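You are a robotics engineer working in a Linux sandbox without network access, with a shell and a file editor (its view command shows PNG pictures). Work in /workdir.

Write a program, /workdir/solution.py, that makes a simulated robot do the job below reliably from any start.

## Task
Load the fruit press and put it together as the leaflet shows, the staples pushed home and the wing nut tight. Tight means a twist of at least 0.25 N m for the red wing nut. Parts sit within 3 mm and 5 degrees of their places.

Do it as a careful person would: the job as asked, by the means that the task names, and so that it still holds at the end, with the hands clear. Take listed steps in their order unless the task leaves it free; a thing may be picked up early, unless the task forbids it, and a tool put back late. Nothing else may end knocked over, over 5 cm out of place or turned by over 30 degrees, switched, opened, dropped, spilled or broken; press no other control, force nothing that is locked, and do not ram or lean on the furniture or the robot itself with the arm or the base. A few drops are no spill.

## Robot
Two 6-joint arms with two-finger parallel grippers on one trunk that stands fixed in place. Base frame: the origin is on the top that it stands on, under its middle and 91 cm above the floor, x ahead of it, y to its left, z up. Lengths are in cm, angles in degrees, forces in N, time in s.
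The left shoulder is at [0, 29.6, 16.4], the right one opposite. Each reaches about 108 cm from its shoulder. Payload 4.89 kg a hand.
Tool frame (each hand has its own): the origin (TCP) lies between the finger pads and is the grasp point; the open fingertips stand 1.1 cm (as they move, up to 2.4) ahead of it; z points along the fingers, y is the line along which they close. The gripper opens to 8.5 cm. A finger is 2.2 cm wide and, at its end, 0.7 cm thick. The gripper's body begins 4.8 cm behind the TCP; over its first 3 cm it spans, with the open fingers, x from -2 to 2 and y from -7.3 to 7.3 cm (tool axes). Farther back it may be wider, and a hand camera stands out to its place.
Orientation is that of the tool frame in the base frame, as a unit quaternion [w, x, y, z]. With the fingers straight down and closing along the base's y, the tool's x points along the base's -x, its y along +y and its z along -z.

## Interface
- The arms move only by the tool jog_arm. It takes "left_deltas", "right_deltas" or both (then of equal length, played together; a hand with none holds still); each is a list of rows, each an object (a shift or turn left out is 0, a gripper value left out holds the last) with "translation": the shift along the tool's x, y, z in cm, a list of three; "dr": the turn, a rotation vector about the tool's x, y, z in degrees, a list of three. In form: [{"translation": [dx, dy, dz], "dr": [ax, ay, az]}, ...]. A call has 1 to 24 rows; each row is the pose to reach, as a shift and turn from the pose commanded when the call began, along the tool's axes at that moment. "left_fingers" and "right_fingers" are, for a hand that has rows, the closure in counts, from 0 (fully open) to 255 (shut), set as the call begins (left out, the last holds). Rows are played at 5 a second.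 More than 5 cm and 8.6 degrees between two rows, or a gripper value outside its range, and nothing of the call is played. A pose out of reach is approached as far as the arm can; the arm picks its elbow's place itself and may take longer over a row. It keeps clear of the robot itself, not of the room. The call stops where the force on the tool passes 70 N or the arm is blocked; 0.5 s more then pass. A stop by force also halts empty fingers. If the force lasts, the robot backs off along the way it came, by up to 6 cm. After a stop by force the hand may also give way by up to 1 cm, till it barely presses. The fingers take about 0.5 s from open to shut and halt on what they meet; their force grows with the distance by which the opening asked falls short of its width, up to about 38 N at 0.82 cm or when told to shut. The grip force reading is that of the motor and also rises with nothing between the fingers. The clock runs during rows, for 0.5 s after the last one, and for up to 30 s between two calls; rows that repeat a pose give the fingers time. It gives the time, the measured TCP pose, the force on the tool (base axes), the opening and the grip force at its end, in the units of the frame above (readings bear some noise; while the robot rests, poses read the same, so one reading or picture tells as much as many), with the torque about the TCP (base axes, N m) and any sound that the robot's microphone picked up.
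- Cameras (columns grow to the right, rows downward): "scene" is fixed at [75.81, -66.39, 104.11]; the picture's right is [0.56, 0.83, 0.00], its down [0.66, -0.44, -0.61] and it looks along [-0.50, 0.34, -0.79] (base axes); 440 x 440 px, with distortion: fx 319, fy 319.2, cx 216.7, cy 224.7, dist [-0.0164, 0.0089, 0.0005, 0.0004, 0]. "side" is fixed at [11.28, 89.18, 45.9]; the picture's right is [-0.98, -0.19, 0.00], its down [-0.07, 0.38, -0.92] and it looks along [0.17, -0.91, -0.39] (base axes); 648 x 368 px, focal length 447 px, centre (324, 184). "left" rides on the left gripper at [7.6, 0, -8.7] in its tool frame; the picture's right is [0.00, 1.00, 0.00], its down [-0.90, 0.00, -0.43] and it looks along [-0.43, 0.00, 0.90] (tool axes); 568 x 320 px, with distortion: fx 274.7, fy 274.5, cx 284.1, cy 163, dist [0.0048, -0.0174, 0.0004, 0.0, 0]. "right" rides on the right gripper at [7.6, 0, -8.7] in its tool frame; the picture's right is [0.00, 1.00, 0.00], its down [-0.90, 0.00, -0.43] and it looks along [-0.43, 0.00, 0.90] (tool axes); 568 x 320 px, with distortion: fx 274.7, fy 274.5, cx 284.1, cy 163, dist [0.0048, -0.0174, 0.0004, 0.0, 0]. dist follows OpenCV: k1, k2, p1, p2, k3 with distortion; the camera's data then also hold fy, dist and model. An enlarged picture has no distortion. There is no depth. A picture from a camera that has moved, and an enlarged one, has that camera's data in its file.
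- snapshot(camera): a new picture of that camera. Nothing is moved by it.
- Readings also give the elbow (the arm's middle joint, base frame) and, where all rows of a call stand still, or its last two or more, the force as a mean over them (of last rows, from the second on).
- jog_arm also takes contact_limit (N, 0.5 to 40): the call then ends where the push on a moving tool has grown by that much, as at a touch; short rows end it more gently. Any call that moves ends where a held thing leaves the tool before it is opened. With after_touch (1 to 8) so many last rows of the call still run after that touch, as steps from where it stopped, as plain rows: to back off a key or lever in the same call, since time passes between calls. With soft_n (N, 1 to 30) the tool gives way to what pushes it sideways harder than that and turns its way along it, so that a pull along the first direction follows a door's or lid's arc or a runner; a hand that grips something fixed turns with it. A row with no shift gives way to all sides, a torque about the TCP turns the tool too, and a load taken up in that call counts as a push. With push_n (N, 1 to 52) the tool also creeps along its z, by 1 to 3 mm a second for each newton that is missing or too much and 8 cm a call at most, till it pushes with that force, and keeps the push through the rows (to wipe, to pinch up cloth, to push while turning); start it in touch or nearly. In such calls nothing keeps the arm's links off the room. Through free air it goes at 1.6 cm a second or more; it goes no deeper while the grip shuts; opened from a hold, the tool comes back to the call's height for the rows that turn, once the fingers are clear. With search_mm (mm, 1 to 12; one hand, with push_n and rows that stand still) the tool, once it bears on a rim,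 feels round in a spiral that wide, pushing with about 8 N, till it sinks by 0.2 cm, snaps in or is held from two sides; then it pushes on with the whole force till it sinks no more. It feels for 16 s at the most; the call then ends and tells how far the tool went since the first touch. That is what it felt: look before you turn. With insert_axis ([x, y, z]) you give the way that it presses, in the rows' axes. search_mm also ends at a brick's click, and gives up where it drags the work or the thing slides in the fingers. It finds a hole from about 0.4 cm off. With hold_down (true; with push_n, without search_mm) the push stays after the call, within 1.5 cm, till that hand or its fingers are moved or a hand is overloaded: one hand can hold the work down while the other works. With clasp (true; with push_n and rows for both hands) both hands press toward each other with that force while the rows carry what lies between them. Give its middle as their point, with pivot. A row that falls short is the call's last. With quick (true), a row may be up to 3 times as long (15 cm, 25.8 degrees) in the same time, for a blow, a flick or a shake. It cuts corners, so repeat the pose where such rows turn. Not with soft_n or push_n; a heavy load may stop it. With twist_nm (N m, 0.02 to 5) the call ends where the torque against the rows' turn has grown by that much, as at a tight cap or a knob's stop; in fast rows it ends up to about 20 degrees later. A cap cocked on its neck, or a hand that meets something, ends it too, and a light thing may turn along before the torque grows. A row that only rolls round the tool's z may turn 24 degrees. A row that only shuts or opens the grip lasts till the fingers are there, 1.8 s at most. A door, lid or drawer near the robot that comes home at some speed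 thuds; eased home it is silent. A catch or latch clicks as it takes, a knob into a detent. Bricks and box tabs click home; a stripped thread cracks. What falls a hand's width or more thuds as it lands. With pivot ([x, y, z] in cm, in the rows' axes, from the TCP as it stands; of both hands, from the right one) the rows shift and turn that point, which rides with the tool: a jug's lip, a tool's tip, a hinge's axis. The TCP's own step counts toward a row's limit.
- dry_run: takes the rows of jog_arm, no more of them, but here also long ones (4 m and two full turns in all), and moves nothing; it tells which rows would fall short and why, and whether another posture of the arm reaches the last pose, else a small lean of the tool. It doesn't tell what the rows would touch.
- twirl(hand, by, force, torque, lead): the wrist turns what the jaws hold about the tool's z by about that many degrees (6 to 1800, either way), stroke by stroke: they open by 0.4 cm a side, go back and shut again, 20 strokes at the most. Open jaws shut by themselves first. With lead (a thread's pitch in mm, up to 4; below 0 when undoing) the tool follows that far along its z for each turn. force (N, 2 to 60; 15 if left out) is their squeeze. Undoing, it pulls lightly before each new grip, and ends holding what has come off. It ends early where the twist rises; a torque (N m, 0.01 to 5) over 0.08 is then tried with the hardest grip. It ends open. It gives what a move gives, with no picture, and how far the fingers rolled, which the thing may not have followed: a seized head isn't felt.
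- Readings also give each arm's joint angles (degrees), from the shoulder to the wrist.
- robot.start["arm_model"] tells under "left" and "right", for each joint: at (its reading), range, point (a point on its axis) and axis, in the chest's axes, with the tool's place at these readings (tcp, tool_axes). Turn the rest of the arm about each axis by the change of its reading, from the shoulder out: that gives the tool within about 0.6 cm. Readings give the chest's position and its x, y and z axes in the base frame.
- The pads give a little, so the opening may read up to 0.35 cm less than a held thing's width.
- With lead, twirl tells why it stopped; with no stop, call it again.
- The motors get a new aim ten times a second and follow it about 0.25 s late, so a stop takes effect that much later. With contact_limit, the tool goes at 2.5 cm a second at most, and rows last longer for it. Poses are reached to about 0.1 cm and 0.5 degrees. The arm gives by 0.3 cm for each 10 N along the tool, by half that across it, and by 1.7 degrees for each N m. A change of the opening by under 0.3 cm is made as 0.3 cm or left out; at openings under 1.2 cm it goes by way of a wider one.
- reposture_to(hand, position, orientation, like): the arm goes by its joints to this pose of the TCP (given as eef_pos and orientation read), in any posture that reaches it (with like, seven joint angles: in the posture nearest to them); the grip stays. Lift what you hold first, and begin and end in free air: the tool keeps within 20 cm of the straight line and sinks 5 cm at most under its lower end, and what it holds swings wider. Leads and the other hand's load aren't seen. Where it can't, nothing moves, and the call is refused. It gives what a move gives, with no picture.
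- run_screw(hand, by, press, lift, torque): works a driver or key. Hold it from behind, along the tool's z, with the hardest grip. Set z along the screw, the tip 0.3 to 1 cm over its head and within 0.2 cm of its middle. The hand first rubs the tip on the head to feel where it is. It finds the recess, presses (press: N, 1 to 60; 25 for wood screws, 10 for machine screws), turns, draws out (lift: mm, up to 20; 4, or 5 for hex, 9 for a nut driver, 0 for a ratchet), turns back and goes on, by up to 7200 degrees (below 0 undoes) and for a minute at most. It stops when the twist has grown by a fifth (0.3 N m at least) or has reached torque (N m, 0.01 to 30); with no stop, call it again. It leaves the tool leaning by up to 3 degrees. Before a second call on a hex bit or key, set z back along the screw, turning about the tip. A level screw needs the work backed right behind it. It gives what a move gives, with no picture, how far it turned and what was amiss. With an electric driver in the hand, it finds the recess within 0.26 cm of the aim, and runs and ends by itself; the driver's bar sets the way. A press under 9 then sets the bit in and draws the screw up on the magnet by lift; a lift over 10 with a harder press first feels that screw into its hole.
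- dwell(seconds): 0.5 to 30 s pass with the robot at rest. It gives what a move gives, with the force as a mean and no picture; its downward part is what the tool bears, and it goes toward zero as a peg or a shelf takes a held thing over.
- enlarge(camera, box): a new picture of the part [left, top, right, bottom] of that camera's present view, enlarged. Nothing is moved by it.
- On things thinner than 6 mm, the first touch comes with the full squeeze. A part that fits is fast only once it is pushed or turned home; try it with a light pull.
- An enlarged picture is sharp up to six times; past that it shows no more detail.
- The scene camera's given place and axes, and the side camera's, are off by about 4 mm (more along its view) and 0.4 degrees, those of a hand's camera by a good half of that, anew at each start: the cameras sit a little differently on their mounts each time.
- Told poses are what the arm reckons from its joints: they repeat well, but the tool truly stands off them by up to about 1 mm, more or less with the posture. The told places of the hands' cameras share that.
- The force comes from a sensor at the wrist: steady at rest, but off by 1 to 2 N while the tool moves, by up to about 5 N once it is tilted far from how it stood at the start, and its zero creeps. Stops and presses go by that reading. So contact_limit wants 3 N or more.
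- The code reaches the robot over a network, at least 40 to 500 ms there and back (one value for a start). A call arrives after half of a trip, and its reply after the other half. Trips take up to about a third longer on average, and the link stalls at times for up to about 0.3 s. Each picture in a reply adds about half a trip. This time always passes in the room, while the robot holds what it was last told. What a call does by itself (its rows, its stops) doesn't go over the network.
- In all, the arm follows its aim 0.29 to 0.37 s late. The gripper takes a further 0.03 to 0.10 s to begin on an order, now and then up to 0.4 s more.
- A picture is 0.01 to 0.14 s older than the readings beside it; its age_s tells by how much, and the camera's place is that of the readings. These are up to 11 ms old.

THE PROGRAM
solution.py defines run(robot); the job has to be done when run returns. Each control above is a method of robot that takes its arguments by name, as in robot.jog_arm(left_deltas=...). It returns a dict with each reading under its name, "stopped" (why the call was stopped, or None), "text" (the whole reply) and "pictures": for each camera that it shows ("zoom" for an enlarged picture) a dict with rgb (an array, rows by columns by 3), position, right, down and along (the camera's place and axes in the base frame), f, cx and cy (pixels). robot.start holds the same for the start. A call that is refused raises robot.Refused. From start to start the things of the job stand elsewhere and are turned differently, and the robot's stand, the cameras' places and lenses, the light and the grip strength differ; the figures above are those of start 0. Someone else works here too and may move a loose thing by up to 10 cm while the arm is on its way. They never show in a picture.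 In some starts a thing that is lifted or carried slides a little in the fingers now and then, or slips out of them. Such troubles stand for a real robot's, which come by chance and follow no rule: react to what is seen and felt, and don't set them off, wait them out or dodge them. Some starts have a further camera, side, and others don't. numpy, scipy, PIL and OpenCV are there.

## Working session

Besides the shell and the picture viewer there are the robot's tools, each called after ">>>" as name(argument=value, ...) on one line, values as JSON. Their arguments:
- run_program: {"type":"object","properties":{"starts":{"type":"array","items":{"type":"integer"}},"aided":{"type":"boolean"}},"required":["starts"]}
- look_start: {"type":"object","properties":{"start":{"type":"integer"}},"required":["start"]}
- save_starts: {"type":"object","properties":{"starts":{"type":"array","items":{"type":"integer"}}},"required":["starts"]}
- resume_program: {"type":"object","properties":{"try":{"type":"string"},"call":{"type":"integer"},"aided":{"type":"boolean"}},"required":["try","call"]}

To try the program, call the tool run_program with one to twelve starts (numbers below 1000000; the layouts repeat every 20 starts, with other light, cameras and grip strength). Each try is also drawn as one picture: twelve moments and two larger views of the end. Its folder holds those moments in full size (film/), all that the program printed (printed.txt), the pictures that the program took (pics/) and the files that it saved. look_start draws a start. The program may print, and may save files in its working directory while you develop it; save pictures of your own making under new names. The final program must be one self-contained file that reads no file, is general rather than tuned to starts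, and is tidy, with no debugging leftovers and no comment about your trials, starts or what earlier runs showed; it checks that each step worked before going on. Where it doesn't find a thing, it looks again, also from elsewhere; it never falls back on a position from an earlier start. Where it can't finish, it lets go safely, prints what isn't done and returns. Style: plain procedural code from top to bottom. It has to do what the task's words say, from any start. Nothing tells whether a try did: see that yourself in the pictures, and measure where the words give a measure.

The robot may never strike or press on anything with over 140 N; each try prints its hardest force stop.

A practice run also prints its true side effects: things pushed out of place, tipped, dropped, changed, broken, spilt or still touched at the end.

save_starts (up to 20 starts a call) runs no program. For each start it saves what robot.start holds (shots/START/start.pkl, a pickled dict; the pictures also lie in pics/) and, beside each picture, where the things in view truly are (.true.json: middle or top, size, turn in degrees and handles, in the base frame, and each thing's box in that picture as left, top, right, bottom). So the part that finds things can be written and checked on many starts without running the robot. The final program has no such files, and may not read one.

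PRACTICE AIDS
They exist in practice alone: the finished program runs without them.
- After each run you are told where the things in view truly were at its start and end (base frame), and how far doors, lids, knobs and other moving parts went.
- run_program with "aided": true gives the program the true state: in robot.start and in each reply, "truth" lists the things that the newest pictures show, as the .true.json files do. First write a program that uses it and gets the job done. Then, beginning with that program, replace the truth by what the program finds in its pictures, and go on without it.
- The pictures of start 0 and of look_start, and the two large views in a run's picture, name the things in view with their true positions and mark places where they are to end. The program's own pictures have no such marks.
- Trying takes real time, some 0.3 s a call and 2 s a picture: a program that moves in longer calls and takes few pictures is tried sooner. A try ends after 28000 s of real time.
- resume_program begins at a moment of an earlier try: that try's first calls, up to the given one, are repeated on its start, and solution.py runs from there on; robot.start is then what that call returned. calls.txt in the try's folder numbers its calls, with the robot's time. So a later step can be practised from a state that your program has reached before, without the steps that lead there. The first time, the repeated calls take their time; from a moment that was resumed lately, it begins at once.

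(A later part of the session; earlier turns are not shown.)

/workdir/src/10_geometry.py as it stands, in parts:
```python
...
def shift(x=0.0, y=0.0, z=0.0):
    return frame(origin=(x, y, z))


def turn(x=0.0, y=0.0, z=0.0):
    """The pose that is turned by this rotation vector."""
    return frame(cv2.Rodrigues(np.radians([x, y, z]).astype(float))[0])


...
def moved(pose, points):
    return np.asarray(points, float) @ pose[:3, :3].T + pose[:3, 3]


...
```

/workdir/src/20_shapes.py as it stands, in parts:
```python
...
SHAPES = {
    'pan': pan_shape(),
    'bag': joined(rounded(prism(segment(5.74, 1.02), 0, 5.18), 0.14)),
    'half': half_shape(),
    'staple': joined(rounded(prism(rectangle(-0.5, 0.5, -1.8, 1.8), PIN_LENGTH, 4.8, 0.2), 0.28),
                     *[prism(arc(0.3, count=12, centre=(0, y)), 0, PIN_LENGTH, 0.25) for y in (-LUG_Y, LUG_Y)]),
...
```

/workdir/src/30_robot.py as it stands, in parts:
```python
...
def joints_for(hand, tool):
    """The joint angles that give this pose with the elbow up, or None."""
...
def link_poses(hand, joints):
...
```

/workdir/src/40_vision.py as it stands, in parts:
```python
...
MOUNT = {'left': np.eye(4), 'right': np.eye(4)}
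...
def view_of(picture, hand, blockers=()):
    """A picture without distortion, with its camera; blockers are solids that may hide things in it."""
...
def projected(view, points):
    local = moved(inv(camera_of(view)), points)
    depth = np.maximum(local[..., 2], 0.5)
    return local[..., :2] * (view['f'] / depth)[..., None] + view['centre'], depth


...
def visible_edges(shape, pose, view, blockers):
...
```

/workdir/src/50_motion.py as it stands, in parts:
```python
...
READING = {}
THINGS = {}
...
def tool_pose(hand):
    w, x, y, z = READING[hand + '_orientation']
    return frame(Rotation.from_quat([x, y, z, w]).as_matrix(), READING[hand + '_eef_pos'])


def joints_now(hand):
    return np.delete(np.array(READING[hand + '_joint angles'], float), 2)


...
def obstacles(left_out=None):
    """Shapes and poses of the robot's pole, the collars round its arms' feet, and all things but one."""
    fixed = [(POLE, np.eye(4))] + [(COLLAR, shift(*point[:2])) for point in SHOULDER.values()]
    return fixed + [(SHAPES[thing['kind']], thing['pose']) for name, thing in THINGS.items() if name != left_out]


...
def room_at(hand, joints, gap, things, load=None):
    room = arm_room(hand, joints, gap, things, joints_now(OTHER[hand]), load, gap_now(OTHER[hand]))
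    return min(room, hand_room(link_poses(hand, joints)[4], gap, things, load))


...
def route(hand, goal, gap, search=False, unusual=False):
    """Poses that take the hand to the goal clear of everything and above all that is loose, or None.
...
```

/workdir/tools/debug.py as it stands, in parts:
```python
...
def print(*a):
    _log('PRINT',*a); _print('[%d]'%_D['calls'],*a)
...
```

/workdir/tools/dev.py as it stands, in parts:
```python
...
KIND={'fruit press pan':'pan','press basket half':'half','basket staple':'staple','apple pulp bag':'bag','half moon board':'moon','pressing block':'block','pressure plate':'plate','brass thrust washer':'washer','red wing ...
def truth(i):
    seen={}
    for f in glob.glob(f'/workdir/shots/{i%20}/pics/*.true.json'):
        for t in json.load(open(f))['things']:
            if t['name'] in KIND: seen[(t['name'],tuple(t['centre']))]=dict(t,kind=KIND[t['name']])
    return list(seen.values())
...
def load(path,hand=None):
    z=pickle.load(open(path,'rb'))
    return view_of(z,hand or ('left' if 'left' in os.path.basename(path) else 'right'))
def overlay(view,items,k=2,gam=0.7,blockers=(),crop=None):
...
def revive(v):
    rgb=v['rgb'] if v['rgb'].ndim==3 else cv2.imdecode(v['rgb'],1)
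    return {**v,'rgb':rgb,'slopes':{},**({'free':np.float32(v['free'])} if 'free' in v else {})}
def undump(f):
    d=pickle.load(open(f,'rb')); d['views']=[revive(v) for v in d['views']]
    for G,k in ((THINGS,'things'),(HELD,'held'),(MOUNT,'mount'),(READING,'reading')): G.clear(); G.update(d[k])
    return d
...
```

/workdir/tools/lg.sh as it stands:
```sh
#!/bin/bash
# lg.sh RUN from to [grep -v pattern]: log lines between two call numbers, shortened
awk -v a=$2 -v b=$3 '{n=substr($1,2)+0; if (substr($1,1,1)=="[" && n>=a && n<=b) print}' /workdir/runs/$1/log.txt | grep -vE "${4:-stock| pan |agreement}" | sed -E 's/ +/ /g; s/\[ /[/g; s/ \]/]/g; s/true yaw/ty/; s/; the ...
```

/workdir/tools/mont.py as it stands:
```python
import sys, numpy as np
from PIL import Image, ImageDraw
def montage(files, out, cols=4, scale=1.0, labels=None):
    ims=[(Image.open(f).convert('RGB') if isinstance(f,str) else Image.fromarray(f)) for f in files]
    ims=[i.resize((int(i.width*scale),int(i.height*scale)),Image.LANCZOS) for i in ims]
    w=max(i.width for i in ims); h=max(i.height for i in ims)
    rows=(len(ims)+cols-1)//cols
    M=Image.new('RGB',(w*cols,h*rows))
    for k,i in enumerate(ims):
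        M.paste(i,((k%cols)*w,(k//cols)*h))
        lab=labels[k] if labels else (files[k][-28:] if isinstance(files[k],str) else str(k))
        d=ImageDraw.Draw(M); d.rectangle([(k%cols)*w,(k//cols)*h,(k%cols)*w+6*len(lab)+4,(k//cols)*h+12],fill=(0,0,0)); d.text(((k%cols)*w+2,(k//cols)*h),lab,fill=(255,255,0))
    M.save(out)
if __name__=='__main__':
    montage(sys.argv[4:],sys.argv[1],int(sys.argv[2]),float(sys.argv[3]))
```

```bash
cd /workdir; tools/lg.sh 021_start61 585 625 "stock" 260; sed -n 596,616p runs/021_start61/calls.txt | tr '\n' ';'; echo; tools/lg.sh 021_start27 395 830 "stock (half|staple|bag|block|board|leaf|pan|plate|nut|washer|moon 1)|SHORT| pan |seat (staple|moon 1)" 200
```

```text
[587 1047s] touch 0.03 [-0.5 -0.4 -3.4]
[589 1047s] held plate 2 0.69 gap 3.41 slip [-0.03 -0.09 -0.03] [1.64 -0.46 3.57] [38.66 0.26 15.63] yaw 90.8 tilt 0.3 | err [-0.24 -0.04 0.03] ty -88 tilt 0
[589 1047s] seat plate 0.69 ok off [0.03 0.04 0.01 0.29] [-0.01 0.03 14.44] [38.66 0.26 15.63] yaw 90.8 tilt 0.3 | err [-0.24 -0.04 0.03] ty -88 tilt 0
[593 1053s] pan [37.43 0.24 9.5] yaw -89.2 tilt 0.0 | err [-0.27 -0.06 -0.] ty -89 tilt 0 left [0. 0. -0.02] right [-0.33 -0.14 0.01]
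[595 1053s] seat plate 0.77 ok off [0.02 0.06 1.26 0.31] [-0.02 0.01 14.34] [38.68 0.27 15.53] yaw 92.1 tilt 0.3 | err [-0.22 -0.03 -0.07] ty -88 tilt 0
[595 1053s] === state washer
[605 1074s] examine washer 2 0.78 [33.11 -41.88 2.17] yaw 1.2 tilt 0.3 | err [0.11 0.02 -0.03] ty -92 tilt 0
[609 1092s] STOP left the force on the tool passed its limit at 77 F [-0.1, 0.7, -2.1] T [-0.13, -0.06, -0.02] gap 6.05
[609 1094s] travel failed [40.6 48. 32.1 81. 95.5 31.1] [63.43 63.74 22.55 86.11 90.21 44.68] [-26.87 -23.02 -14.22] time: 1094.4 left_eef_pos: [59.96, -18.9, 27.72] left_orientation: [0.035, 0.082, 0.995, 0.034] left_contact_force: [-0.1, 0.7, -2.1] left_torq
[609 1094s] PRINT  7 (left hand): the force on the tool passed its limit at 77 N (the readings are from after the stop)
[609 1094s] barred washer left 101 room 3.0 slant 0
[613 1106s] take washer left 160 tip [0. 0. -0.3] no 28 tilt 0 open 5.4 room 3.0 slant 0
[614 1106s] PRINT the washer has been moved
[614 1106s] travel failed [-160.2 -19.9 100. 79.8 90. -80.2] [-60. -20. 100. 80. 90. -30.] [56.15 1.35 0.08] time: 1106.5 left_eef_pos: [33.04, -41.94, 13.58] left_orientation: [0.002, -0.351, 0.936, 0.001] left_contact_force: [-0.4, 0.1, -0.2] left_torque: [0
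[614 1106s] PRINT there is no clear way for the right arm
596 1059.1 s jog_arm;597 1060.2 s dwell;598 1061.3 s jog_arm;599 1064.3 s jog_arm;600 1065.4 s dwell;601 1066.5 s jog_arm;602 1066.6 s enlarge;603 1071.7 s jog_arm;604 1073.6 s jog_arm;605 1073.7 s enlarge;606 1086.7 s jog_arm;607 1087.6 s jog_arm;608 1092.4 s jog_arm;609 1094.4 s jog_arm;610 1104.4 s jog_arm;611 1105.4 s dwell;612 1106.5 s jog_arm;613 1106.6 s dry_run;614 1106.7 s enlarge;615 1120.6 s jog_arm;616 1124.3 s jog_arm;
[399 924s] examine moon 2 2 0.79 [13.73 -26.97 1.31] yaw 174.1 tilt 0.4 | err [0.03 -0.07 -0.09] ty 174 tilt 0
[407 947s] take moon 2 left 110 tip [-0.5 3.17 1.97] no 70 tilt 30 open 3.2 room 3.0 slant 4
[411 956s] closed 1.29
[412 956s] held moon 2 1 0.69 gap 1.29 slip [-0.08 -0.02 0.01] [-0.26 -0.38 -0.3] [13.67 -26.87 1.33] yaw 174.2 tilt 0.5 | err [-0.03 0.03 -0.07] ty 174 tilt 0
[416 966s] held moon 2 1 0.79 gap 1.29 slip [-0.14 -0.02 0.03] [-0.25 -0.31 -0.1] [15.29 -23.21 12.47] yaw 174.0 tilt 0.4 | err [-0.11 -0.01 -0.03] ty 174 tilt 0
[417 966s] STOP left the held thing left the tool
[417 969s] travel failed [51. 20.3 81.3 91.2 65. -112.7] [27.9 -3.31 114.85 123.9 62.78 -64.09] [12.59 16.46 0.57] time: 968.7 left_eef_pos: [24.72, -18.72, 24.98] left_orientation: [0.034, 0.96, 0.15
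[417 969s] PRINT  6 (left hand): the held thing left the tool
[417 969s] fall moon 2 [23.17 -19.53 2.63] yaw -161.3 tilt 2.7 | err [10.07 0.57 1.33] ty -152 tilt 144
[457 1055s] stock moon 2 0.43 [13. -20.05 1.33] yaw -151.0 tilt 143.9 | err [-0.1 0.05 0.03] ty -152 tilt 144
[467 1110s] === state moon 2
[474 1134s] examine moon 2 2 0.78 [13.05 -20.09 1.31] yaw -152.1 tilt 143.8 | err [-0.05 0.01 0.01] ty -152 tilt 144
[474 1134s] detour moon 2 None
[474 1134s] PRINT there is no way to take the moon 2
[506 1205s] stock moon 2 0.40 [13.06 -20.04 1.43] yaw -151.3 tilt 143.3 | err [-0.04 0.06 0.13] ty -152 tilt 144
[516 1259s] === state moon 2
[523 1283s] examine moon 2 2 0.79 [13.03 -20.1 1.29] yaw -151.9 tilt 143.9 | err [-0.07 0. -0.01] ty -152 tilt 144
[523 1283s] detour moon 2 None
[523 1283s] PRINT there is no way to take the moon 2
[561 1361s] stock moon 2 0.39 [13.06 -20.04 1.44] yaw -152.7 tilt 143.3 | err [-0.04 0.06 0.14] ty -152 tilt 144
[571 1415s] === state moon 2
[580 1441s] examine moon 2 2 0.78 [13.03 -20.1 1.3] yaw -151.9 tilt 143.9 | err [-0.07 -0. -0.] ty -152 tilt 144
[580 1441s] detour moon 2 None
[580 1441s] PRINT there is no way to take the moon 2
[616 1518s] stock moon 2 0.42 [13. -20.07 1.33] yaw -151.7 tilt 143.9 | err [-0.1 0.03 0.03] ty -152 tilt 144
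[626 1574s] === state moon 2
[635 1600s] examine moon 2 2 0.79 [13.02 -20.09 1.33] yaw -152.0 tilt 144.1 | err [-0.08 0.01 0.03] ty -152 tilt 144
[635 1600s] detour moon 2 None
[635 1600s] PRINT there is no way to take the moon 2
[667 1672s] stock moon 2 0.41 [13.06 -20.01 1.43] yaw -151.6 tilt 143.4 | err [-0.04 0.09 0.13] ty -152 tilt 144
[679 1728s] === state moon 2
[688 1755s] examine moon 2 2 0.78 [13.02 -20.13 1.29] yaw -151.7 tilt 143.8 | err [-0.08 -0.03 -0.01] ty -152 tilt 144
[688 1755s] detour moon 2 None
[688 1755s] PRINT there is no way to take the moon 2
[726 1833s] stock moon 2 0.39 [13.07 -20.04 1.47] yaw -153.1 tilt 143.4 | err [-0.03 0.06 0.17] ty -152 tilt 144
[736 1883s] === state moon 2
[744 1905s] examine moon 2 2 0.81 [13.04 -20.08 1.34] yaw -151.3 tilt 145.6 | err [-0.06 0.02 0.04] ty -152 tilt 144
[744 1905s] detour moon 2 None
[744 1905s] PRINT there is no way to take the moon 2
[784 1988s] stock moon 2 0.42 [13. -20.06 1.31] yaw -151.5 tilt 143.7 | err [-0.1 0.04 0.01] ty -152 tilt 144
[794 2044s] === state moon 2
[802 2068s] examine moon 2 2 0.72 [13.03 -20. 1.26] yaw -151.5 tilt 152.2 | err [-0.07 0.1 -0.04] ty -152 tilt 144
[802 2068s] detour moon 2 None
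[802 2068s] passing moon 2 right 206 (71, array([33.56, -25.94, 26.69]), array([-0.64, 0.76, 0.12]), array([0.3 , -0.81, -0.51]))
[804 2076s] take moon 2 right 60 tip [0. 3.45 0.8] no 206 tilt 28 open 6.9 room 3.0 slant 0
[808 2086s] closed 5.19
[809 2086s] held moon 2 1 0.71 gap 5.19 slip [0.21 0.16 0.04] [6.58 -0.76 -0.97] [12.88 -20.27 1.28] yaw -142.6 tilt 146.8 | err [-0.22 -0.17 -0.02] ty -152 tilt 145
[813 2096s] held moon 2 1 0.71 gap 5.19 slip [0.01 0.15 0.03] [6.53 0.83 -0.98] [12.98 -20.21 12.54] yaw -147.6 tilt 146.5 | err [-0.12 -0.11 -0.06] ty -152 tilt 144
[813 2096s] passing moon 2 right 206 (71, array([33.56, -25.94, 26.69]), array([-0.69, 0.7 , 0.2]), array([0.3 , -0.81, -0.51]))
[814 2096s] STOP right the held thing left the tool
[814 2102s] travel failed [19.2 0.4 119.3 57.9 87.3 -61.9] [-20.23 21.84 107.01 26.33 65.57 -149.26] [17.35 -5.43 7.03] time: 2102.4 left_eef_pos: [34.68, 64.78, 38.97] left_orientation: [0.001, -0.26
[814 2102s] PRINT  15 (right hand): the held thing left the tool
[814 2102s] fall moon 2 [15.83 -23.17 4.09] yaw -41.6 tilt 123.6 | err [13.03 -3.47 2.69] ty -113 tilt 0
```

```bash
cd /workdir; tools/lg.sh 021_start68 64 215 "stock (half|staple|moon|block|board|leaf|pan|plate|nut|washer)|SHORT| pan " 200; echo; tools/lg.sh 021_start57 60 175 "stock (half|staple|moon|block|board|leaf|pan|plate|nut|washer)|SHORT| pan " 200
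```

```text
[65 168s] mount left [0.04 -0.17 -0.32] [-0.37 -0.24 -0.02] right [0.08 0.04 -0.05] [0.13 -0.28 0.13]
[65 168s] stock bag 1 0.52 [45.49 -24.56 3.76] yaw -90.0 tilt 1.5 | err [0.09 -0.06 -0.04] ty -90 tilt 0
[65 168s] stock bag 2 0.43 [22.19 -43.7 3.8] yaw -19.8 tilt 0.9 | err [-0.01 -0. 0.] ty -20 tilt 0
[65 168s] === state bag 1
[73 219s] examine bag 1 2 0.69 [45.45 -24.51 3.77] yaw -90.0 tilt 1.4 | err [0.05 -0.01 -0.03] ty -90 tilt 0
[76 228s] take bag 1 right 60 tip [2.2 3.32 2.06] no 83 tilt 24 open 6.4 room 3.0 slant 0
[79 231s] STOP right the force on the tool changed by as much as F [0.5, -1.3, 1.4] T [0.09, 0.02, 0.03] gap 6.39
[79 233s] PRINT the right hand was stopped on its way to the bag 1
[121 315s] stock bag 1 0.59 [40.91 -27.08 3.78] yaw -85.7 tilt 1.0 | err [0.11 -0.08 -0.02] ty -86 tilt 0
[121 315s] stock bag 2 0.44 [22.2 -43.7 3.81] yaw -19.4 tilt 0.7 | err [-0. -0. 0.01] ty -20 tilt 0
[121 315s] === state bag 1
[125 353s] examine bag 1 2 0.76 [40.9 -27.06 3.77] yaw -85.7 tilt 0.5 | err [0.1 -0.06 -0.03] ty -86 tilt 0
[127 358s] take bag 1 right 60 tip [-2.2 3.32 2.06] no 92 tilt 25 open 6.4 room 3.0 slant 0
[131 367s] closed 4.56
[132 367s] held bag 1 1 0.67 gap 4.56 slip [-0.07 0.11 0.09] [0.22 -0.25 0.1] [41.01 -27.22 3.77] yaw -86.3 tilt 0.2 | err [0.11 -0.12 -0.03] ty -86 tilt 0
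[136 376s] held bag 1 1 0.69 gap 4.56 slip [-0.63 -0.23 1.] [-2.16 12.35 3.04] [40.71 -27.76 12.39] yaw -88.4 tilt 12.7 | err [-0.19 -0.66 -1.21] ty -87 tilt 0
[145 393s] held bag 1 2 0.36 gap 4.56 slip [-0.66 -0.29 1.06] [-2.53 11.89 2.67] [34.29 -0.48 24.09] yaw 92.0 tilt 0.4 | err [0.29 0.92 -1.11] ty 94 tilt 13
[151 406s] held bag 1 2 0.42 gap 4.56 slip [-0.7 -0.31 1.16] [-2.68 11.76 2.55] [34.38 -0.52 7.56] yaw 91.8 tilt 0.2 | err [0.28 1.08 -1.14] ty 93 tilt 13
[153 413s] touch 0.04 [0.5 -0.3 -1.6]
[155 413s] held bag 1 2 0.42 gap 4.56 slip [-0.69 -0.32 1.12] [-2.71 12.06 2.65] [34.95 -0.65 6.64] yaw 91.1 tilt 0.4 | err [0.35 0.95 -1.16] ty 93 tilt 12
[155 413s] seat bag 1 0.42 ok off [0.1 0.05 0.13 0.41] [0.11 0.04 4.03] [34.95 -0.65 6.64] yaw 91.1 tilt 0.4 | err [0.35 0.95 -1.16] ty 93 tilt 12
[161 420s] seat bag 1 0.72 BAD off [0.6 0.07 2.41 1.2] [0.73 -0.09 4.] [34.8 -1.15 6.52] yaw 88.9 tilt 1.2 | err [0.1 -0.05 -0.08] ty 89 tilt 0
[167 426s] seat bag 1 0.73 BAD off [0.59 0.06 2.48 0.36] [0.72 -0.16 3.96] [34.73 -1.09 6.53] yaw 88.8 tilt 0.4 | err [0.03 0.01 -0.07] ty 89 tilt 0
[167 426s] PRINT the bag 1 does not sit well
[167 426s] === state bag 1
[174 444s] examine bag 1 2 0.79 [34.79 -1.15 6.57] yaw 88.9 tilt 0.5 | err [0.09 -0.05 -0.03] ty 89 tilt 0
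[177 452s] take bag 1 right 60 tip [-2.2 3.32 2.38] no 88 tilt 45 open 6.4 room 3.0 slant 0
[181 460s] closed 4.52
[182 460s] held bag 1 1 0.62 gap 4.52 slip [-0.1 0.02 0.06] [-0.22 -0.45 0.47] [34.79 -1.05 6.6] yaw 88.7 tilt 0.4 | err [0.09 0.05 0.] ty 89 tilt 0
[186 471s] held bag 1 1 0.67 gap 4.52 slip [-0.04 0.05 0.03] [-0.16 -0.53 0.68] [34.78 -1.12 24.06] yaw 88.4 tilt 0.3 | err [0.08 -0.02 -0.04] ty 89 tilt 0
[194 481s] held bag 1 2 0.64 gap 4.52 slip [-0.01 0.06 -0.02] [0.07 -0.28 0.85] [34.43 -0.63 24.11] yaw 91.2 tilt 0.1 | err [0.03 -0.03 0.01] ty 92 tilt 0
[200 494s] held bag 1 2 0.71 gap 4.52 slip [-0.1 0.06 0.05] [0. 0.38 0.71] [34.32 -0.52 7.51] yaw 91.4 tilt 0.7 | err [0.02 -0.02 -0.09] ty 92 tilt 0
[202 501s] touch 0.07 [1.2 -0.6 -0.3]
[204 501s] held bag 1 2 0.67 gap 4.52 slip [-0.06 0.05 0.05] [0.03 0.02 0.71] [34.93 -0.54 6.65] yaw 91.4 tilt 0.4 | err [0.03 0.06 -0.05] ty 92 tilt 1
[204 501s] seat bag 1 0.67 ok off [0.02 0.06 0.08 0.38] [-0.02 0.03 4.08] [34.93 -0.54 6.65] yaw 91.4 tilt 0.4 | err [0.03 0.06 -0.05] ty 92 tilt 1
[210 508s] seat bag 1 0.70 ok off [0.02 0.05 0.03 1.8] [0.02 0.1 4.05] [34.89 -0.6 6.54] yaw 91.3 tilt 1.8 | err [-0.01 0. -0.06] ty 91 tilt 0
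[210 508s] === state bag 2

[66 208s] examine bag 1 2 0.70 [38.43 -24.53 3.76] yaw -89.3 tilt 1.7 | err [-0.17 -0.03 -0.04] ty -89 tilt 0
[68 212s] take bag 1 right 60 tip [-2.2 3.32 2.06] no 92 tilt 24 open 6.4 room 3.0 slant 0
[69 212s] PRINT the bag 1 has been moved
[109 292s] stock bag 1 0.53 [40.96 -26.29 3.81] yaw -90.4 tilt 0.6 | err [-0.14 0.01 0.01] ty -91 tilt 0
[109 292s] stock bag 2 0.49 [46.97 -24.46 3.77] yaw -89.9 tilt 1.3 | err [-0.13 0.04 -0.03] ty -89 tilt 0
[109 292s] === state bag 1
[113 330s] examine bag 1 2 0.76 [41. -26.31 3.72] yaw -90.8 tilt 0.3 | err [-0.1 -0.01 -0.08] ty -91 tilt 0
[113 330s] detour bag 1 None
[113 330s] PRINT there is no way to take the bag 1
[145 397s] stock bag 1 0.56 [40.96 -26.28 3.83] yaw -90.9 tilt 0.5 | err [-0.14 0.02 0.03] ty -91 tilt 0
[145 397s] stock bag 2 0.49 [46.97 -24.42 3.85] yaw -89.4 tilt 1.1 | err [-0.13 0.08 0.05] ty -89 tilt 0
[145 397s] === state bag 2
[149 436s] examine bag 2 2 0.74 [46.94 -24.46 3.71] yaw -89.8 tilt 0.2 | err [-0.16 0.04 -0.09] ty -89 tilt 0
[153 448s] take bag 2 left 60 tip [-2.2 3.32 2.38] no 88 tilt 45 open 6.4 room 3.0 slant 0
[157 458s] closed 4.51
[158 458s] held bag 2 1 0.71 gap 4.51 slip [-0.29 0.08 0.28] [-0.97 1.66 -0.86] [47.11 -24.9 3.75] yaw -88.5 tilt 1.3 | err [0.11 -0.4 -0.05] ty -90 tilt 0
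[162 466s] held bag 2 1 0.69 gap 4.51 slip [-0.2 0.12 0.26] [-0.7 1.71 -0.55] [47.07 -24.8 13.68] yaw -89.3 tilt 1.2 | err [0.07 -0.3 -0.12] ty -90 tilt 0
[171 480s] held bag 2 2 0.76 gap 4.51 slip [0.04 0.15 -0.05] [-0.74 0.31 0.19] [36.72 -2.98 24.24] yaw -89.8 tilt 1.5 | err [0.12 0.02 0.04] ty -90 tilt 2
```

```bash
cd /workdir; ls runs/021_start61 | grep -E "^[fd]6[01]"; ls runs/021_start61/film; ls runs/021_start61/pics | awk '{n=substr($0,1,4)+0} 1' | grep -v json | tail -n +1 | awk 'NR%12==0' | tr '\n' ' '; grep -E "stock leaflet" runs/021_start61/log.txt; cat > /tmp/t1.py <<'E'
exec(open('/workdir/tools/dev.py').read())
d=undump('/workdir/runs/021_start61/f605_examine.pkl')
print(joints_now('left'),joints_now('right'),tool_pose('left')[:3,3],tool_pose('right')[:3,3])
print(THINGS['leaflet']['pose'])
READING['right_joint angles']=[-160.2,-19.9,0,100.,79.8,90.,-80.2]
goal=link_poses('left',np.array([63.43,63.74,22.55,86.11,90.21,44.68]))[4]
P=route('left',goal,5.4,True)
for i,p in enumerate(P): print(i+1,p[:3,3],p[:3,2],joints_for('left',p),'%.1f'%room_at('left',joints_for('left',p),5.4,obstacles()))
E
python3 /tmp/t1.py
```

```text
d605_ex_washer.jpg
f605_examine.pkl
f614_grip.pkl
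00_0s.png
01_36s.png
02_100s.png
03_186s.png
04_261s.png
05_373s.png
06_517s.png
07_723s.png
08_1004s.png
09_1182s.png
10_1384s.png
11_1591s.png
021_left.png 058_zoom.png 119_zoom.png 138_zoom.png 175_zoom.png 204_left.png 231_left.png 266_zoom.png 297_zoom.png 341_zoom.png 377_zoom.png 412_zoom.png 441_zoom.png 477_zoom.png 507_zoom.png 538_zoom.png 572_zoom.png 592_zoom.png 631_zoom.png 674_left.png 703_right.png 747_zoom.png 766_zoom.png 808_zoom.png 916_zoom.png [36 57s] stock leaflet 0.00 [62.8  -0.11 13.25] yaw -93.5 tilt 0.0
[69 151s] stock leaflet 0.00 [63.01 -0.16 13.25] yaw -93.9 tilt 0.0
[656 1189s] stock leaflet 0.00 [ 63.06 -10.53  13.25] yaw -91.9 tilt 0.0
[-59.9 -20.  100.   80.1  90.1 -29.8] [-15.3 -42.9 142.9 101.4  91.1  44.4] [34.68 64.84 38.91] [ 28.96 -34.9   16.82]
[[-0.07  1.    0.   63.01]
 [-1.   -0.07  0.   -0.16]
 [ 0.   -0.    1.    0.  ]
 [ 0.    0.    0.    1.  ]]
1 [38.78 63.99 39.71] [-0.  0. -1.] [-53.63 -15.74  96.06  80.41  90.11 -26.01] 3.0
2 [43.09 62.56 40.24] [-0.  0. -1.] [-47.36 -11.48  92.12  80.71  90.11 -22.23] 3.0
3 [46.99 60.72 40.51] [-0.  0. -1.] [-41.78  -7.7   88.62  80.98  90.12 -18.86] 3.0
4 [50.89 58.32 40.6 ] [-0.  0. -1.] [-36.21  -3.91  85.12  81.25  90.12 -15.49] 3.0
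5 [54.22 55.73 40.53] [-0.  0. -1.] [-31.33  -0.6   82.06  81.49  90.13 -12.55] 3.0
6 [57.43 52.69 40.31] [-0.  0. -1.] [-26.45   2.71  79.    81.73  90.13  -9.6 ] 3.0
7 [60.03 49.71 40.01] [-0.  0. -1.] [-22.27   5.55  76.37  81.93  90.13  -7.08] 3.0
8 [62.45 46.41 39.61] [-0.  0. -1.] [-18.09   8.39  73.75  82.14  90.14  -4.55] 3.0
9 [64.65 42.79 39.11] [-0.  0. -1.] [-13.91  11.23  71.12  82.34  90.14  -2.03] 3.0
10 [66.59 38.86 38.5 ] [-0.  0. -1.] [-9.73 14.06 68.49 82.54 90.14  0.5 ] 3.0
11 [68.24 34.65 37.79] [-0.  0. -1.] [-5.55 16.9  65.87 82.75 90.15  3.02] 3.0
12 [69.35 30.94 37.13] [-0.  0. -1.] [-2.07 19.27 63.68 82.92 90.15  5.13] 3.0
13 [70.22 27.07 36.39] [-0.  0. -1.] [ 1.42 21.63 61.49 83.09 90.15  7.23] 3.0
14 [70.82 23.06 35.59] [-0.  0. -1.] [ 4.9  24.   59.31 83.26 90.16  9.33] 3.0
15 [71.13 18.92 34.72] [-0.  0. -1.] [ 8.38 26.36 57.12 83.43 90.16 11.44] 3.0
16 [71.14 14.69 33.79] [-0.  0. -1.] [11.87 28.73 54.93 83.6  90.16 13.54] 3.0
17 [70.83 10.38 32.79] [-0.  0. -1.] [15.35 31.1  52.74 83.77 90.17 15.65] 3.0
18 [70.21  6.01 31.73] [-0.  0. -1.] [18.84 33.46 50.55 83.94 90.17 17.75] 3.0
19 [69.46  2.51 30.84] [-0.  0. -1.] [21.62 35.35 48.8  84.07 90.17 19.43] 2.3
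20 [68.51 -1.   29.91] [-0.  0. -1.] [24.41 37.25 47.05 84.21 90.18 21.12] 3.0
21 [67.33 -4.5  28.94] [-0.  0. -1.] [27.2  39.14 45.3  84.34 90.18 22.8 ] 3.0
22 [65.93 -7.96 27.94] [-0.  0. -1.] [29.98 41.03 43.55 84.48 90.18 24.48] 3.0
23 [ 64.32 -11.39  26.91] [ 0.  0. -1.] [32.77 42.92 41.8  84.62 90.18 26.17] 3.0
24 [ 62.48 -14.75  25.83] [ 0.  0. -1.] [35.56 44.82 40.05 84.75 90.19 27.85] 3.0
25 [ 60.43 -18.04  24.73] [ 0.  0. -1.] [38.35 46.71 38.3  84.89 90.19 29.53] 3.0
26 [ 58.16 -21.24  23.6 ] [ 0.  0. -1.] [41.13 48.6  36.55 85.02 90.19 31.21] 3.0
27 [ 55.68 -24.34  22.43] [ 0.  0. -1.] [43.92 50.49 34.8  85.16 90.19 32.9 ] 3.0
28 [ 53.   -27.31  21.23] [ 0.  0. -1.] [46.71 52.39 33.05 85.3  90.2  34.58] 3.0
29 [ 50.13 -30.16  20.01] [ 0.  0. -1.] [49.49 54.28 31.3  85.43 90.2  36.26] 3.0
30 [ 47.06 -32.85  18.76] [ 0.  0. -1.] [52.28 56.17 29.55 85.57 90.2  37.95] 3.0
31 [ 43.81 -35.39  17.48] [ 0.  0. -1.] [55.07 58.06 27.8  85.7  90.2  39.63] 3.0
32 [ 40.39 -37.75  16.18] [ 0.  0. -1.] [57.86 59.96 26.05 85.84 90.21 41.31] 3.0
33 [ 36.81 -39.93  14.86] [ 0.  0. -1.] [60.64 61.85 24.3  85.97 90.21 43.  ] 3.0
34 [ 33.08 -41.9   13.51] [ 0.  0. -1.] [63.43 63.74 22.55 86.11 90.21 44.68] 3.0
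```

```bash
cd /workdir; python3 - <<'E'
import cv2,numpy as np
ims=[cv2.imread('runs/021_start61/film/%s.png'%n) for n in ('00_0s','08_1004s','09_1182s','11_1591s')]
print(ims[0].shape)
cv2.imwrite('v/a.png',np.vstack([np.hstack(ims[:2]),np.hstack(ims[2:])]))
E
python3 - <<'E'
import json,glob
for f in sorted(glob.glob('/workdir/shots/1/pics/*.true.json')):
    for t in json.load(open(f))['things']:
        if 'leaflet' in t['name']: print({k:v for k,v in t.items()})
E
```

```text
(400, 640, 3)
{'name': 'fruit press leaflet', 'centre': [62.7, -0.1, 13.3], 'size': [42.0, 19.3, 26.5], 'yaw': -93.0, 'tilt': 0, 'foot_top_z': [0.0, 26.5], 'box': [-11, 74, 388, 332]}
{'name': 'fruit press leaflet', 'centre': [62.7, -0.1, 13.3], 'size': [42.0, 19.3, 26.5], 'yaw': -93.0, 'tilt': 0, 'foot_top_z': [0.0, 26.5], 'box': [414, 34, 579, 257]}
{'name': 'fruit press leaflet', 'centre': [62.7, -0.1, 13.3], 'size': [42.0, 19.3, 26.5], 'yaw': -93.0, 'tilt': 0, 'foot_top_z': [0.0, 26.5], 'box': [112, 290, 311, 399]}
{'name': 'fruit press leaflet', 'centre': [62.7, -0.1, 13.3], 'size': [42.0, 19.3, 26.5], 'yaw': -93.0, 'tilt': 0, 'foot_top_z': [0.0, 26.5], 'box': [161, 59, 312, 224]}
```

View /workdir/v/a.png

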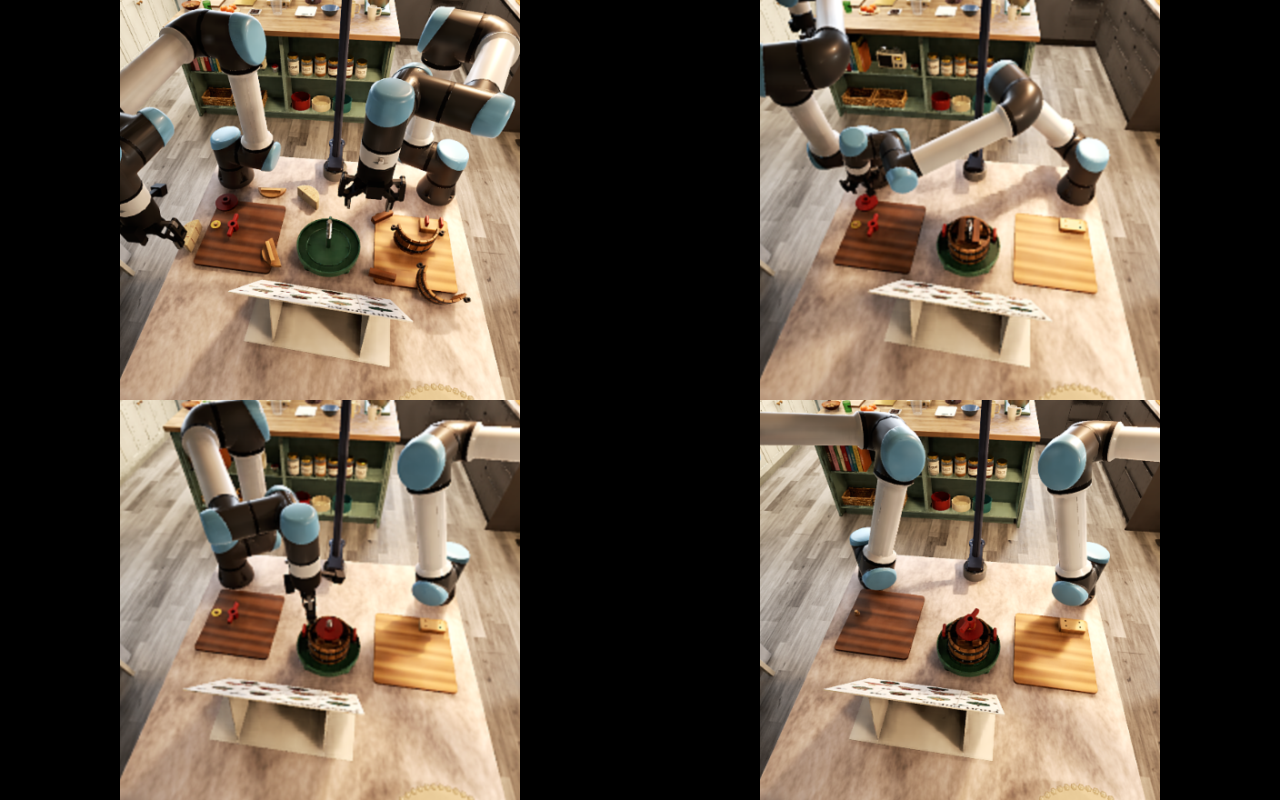

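```bash
cd /workdir; cat > /tmp/t1.py <<'E'
exec(open('/workdir/tools/dev.py').read())
V,T,M,TR=pickle.load(open('/workdir/runs/021_start61/survey69.pkl','rb')); THINGS.update(T); MOUNT.update(M); V=[revive(v) for v in V]
P=THINGS['leaflet']['pose']
n=[len(visible_edges(SHAPES['leaflet'],P,v,())) for v in V]; print(n)
o=np.argsort(n)[::-1][:4]
ims=[overlay(V[i],[(SHAPES['leaflet'],P)],k=1.2) for i in o]
cv2.imwrite('/workdir/v/a.png',np.vstack([np.hstack(ims[:2]),np.hstack(ims[2:])])[...,::-1])
E
python3 /tmp/t1.py; ls shots/1/pics
```

```text
[31, 51, 52, 0, 36, 36, 8, 14, 27, 51, 64, 0, 38, 38, 14, 21]
000_left.json
000_left.png
000_left.true.json
000_right.json
000_right.png
000_right.true.json
000_scene.json
000_scene.png
000_scene.true.json
000_side.json
000_side.png
000_side.true.json
```

View /workdir/v/a.png

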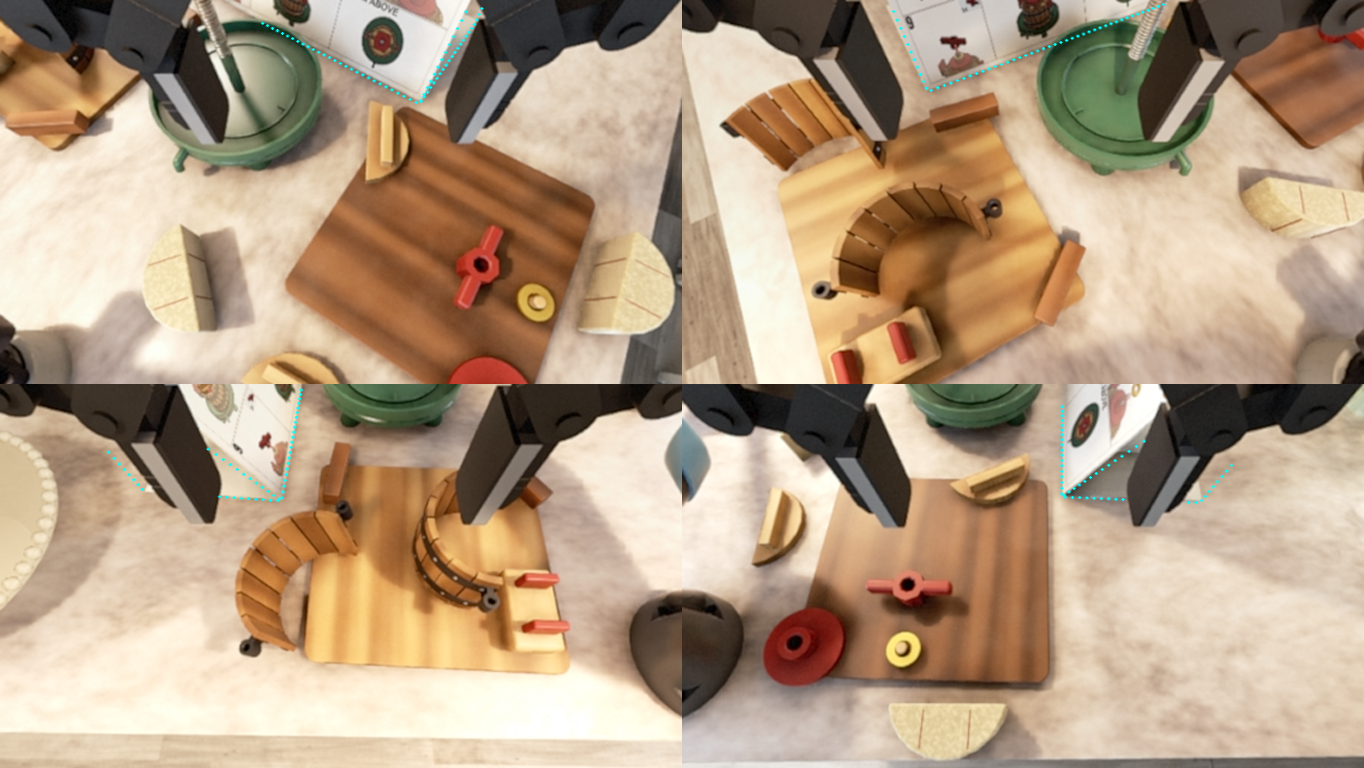

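```bash
cd /workdir; cat > /tmp/t1.py <<'E'
exec(open('/workdir/tools/dev.py').read())
S={}
for f in glob.glob('/workdir/shots/*/pics/*.true.json'):
    for t in json.load(open(f))['things']:
        if t['name'] not in KIND and 'centre' in t: S.setdefault(t['name'],[]).append(np.r_[t['centre'],t['size']])
for k,v in S.items():
    v=np.array(v)
    if (np.abs(v[:,1])<130).any() and (v[:,0]>-40).any() and (v[:,0]<130).any() and v[:,2].max()>-5: print(k,len(v),v[:,:3].min(0),v[:,:3].max(0),v[0,3:])
ims=[]
for s in (1,0):
  st=pickle.load(open('/workdir/shots/%d/start.pkl'%s,'rb'))
  t=[t for t in truth(s) if t['kind']=='leaflet'][0]
  for cam in ('scene','side'):
    if cam not in st['pictures']: continue
    v=view_of(st['pictures'][cam],'left'); im=cv2.resize(v['rgb'],None,fx=2,fy=2,interpolation=cv2.INTER_CUBIC)
    P=shift(*t['centre'][:2])@turn(z=t['yaw'])
    allp=[]
    for y,c in ((9.65,(0,255,255)),(4.5,(255,0,255)),(0,(255,255,0))):
        for x in (-21,21):
            p=(projected(v,moved(P,[(x,-9.65,0),(x,y,26.5),(-x,y,26.5)]))[0]+0.5)*2-0.5; allp.append(p)
            cv2.polylines(im,[np.int32(p*16)],False,c,1,cv2.LINE_AA,4)
    c=np.vstack(allp).mean(0).astype(int); im=np.pad(im,((250,250),(250,250),(0,0)))
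    ims.append(im[c[1]+50:c[1]+450,c[0]:c[0]+500])
cv2.imwrite('/workdir/v/a.png',np.hstack(ims[:3])[...,::-1])
E
python3 /tmp/t1.py
```

```text
dark press board 60 [ 30.  -31.7   1.6] [ 36.1 -24.    1.6] [27.  29.   3.2]
tulip bunch 4 [101.1  -1.5  21.7] [101.1  -1.5  21.7] [37.7 21.2 40.9]
table card 4 [91.5 -2.5  2.3] [91.5 -2.5  2.3] [7.  4.1 4.5]
beech press board 4 [35.6 35.8  1.9] [35.6 35.8  1.9] [27.  29.   3.8]
```

View /workdir/v/a.png

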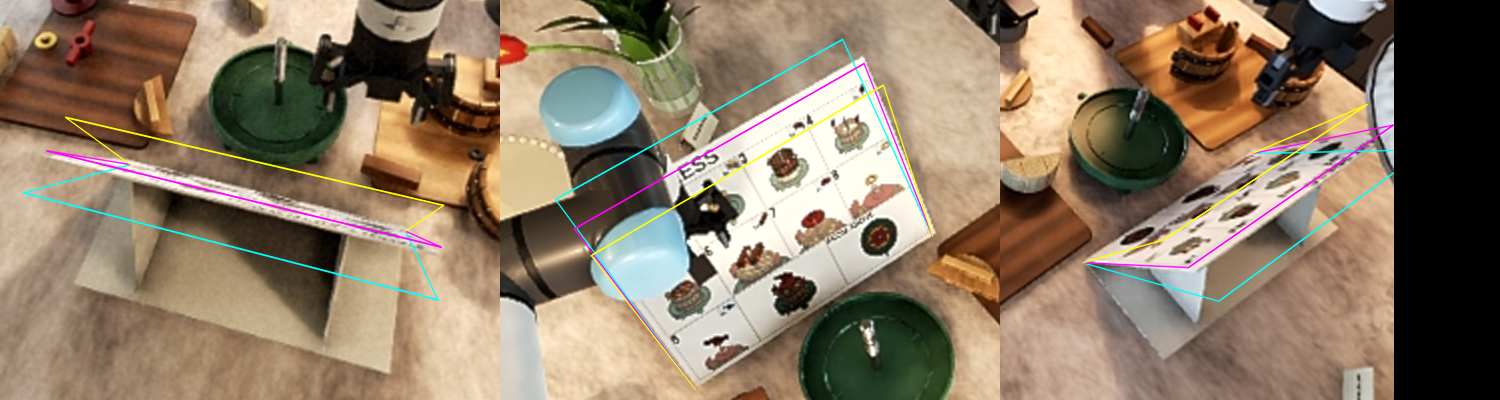

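```bash
cd /workdir; python3 - <<'E'
import cv2,numpy as np,glob
ims=[]
for s in range(20):
    im=cv2.imread('shots/%d/pics/000_scene.png'%s); h,w=im.shape[:2]; k=300/max(h,w); im=cv2.resize(im,None,fx=k,fy=k,interpolation=cv2.INTER_AREA)
    im=np.pad(im,((0,300-im.shape[0]),(0,300-im.shape[1]),(0,0))); cv2.putText(im,str(s),(3,18),0,0.6,(0,255,255),2); ims.append(im)
cv2.imwrite('v/a.png',np.vstack([np.hstack(ims[i:i+5]) for i in range(0,20,5)]))
E
```

```text
(no output)
```

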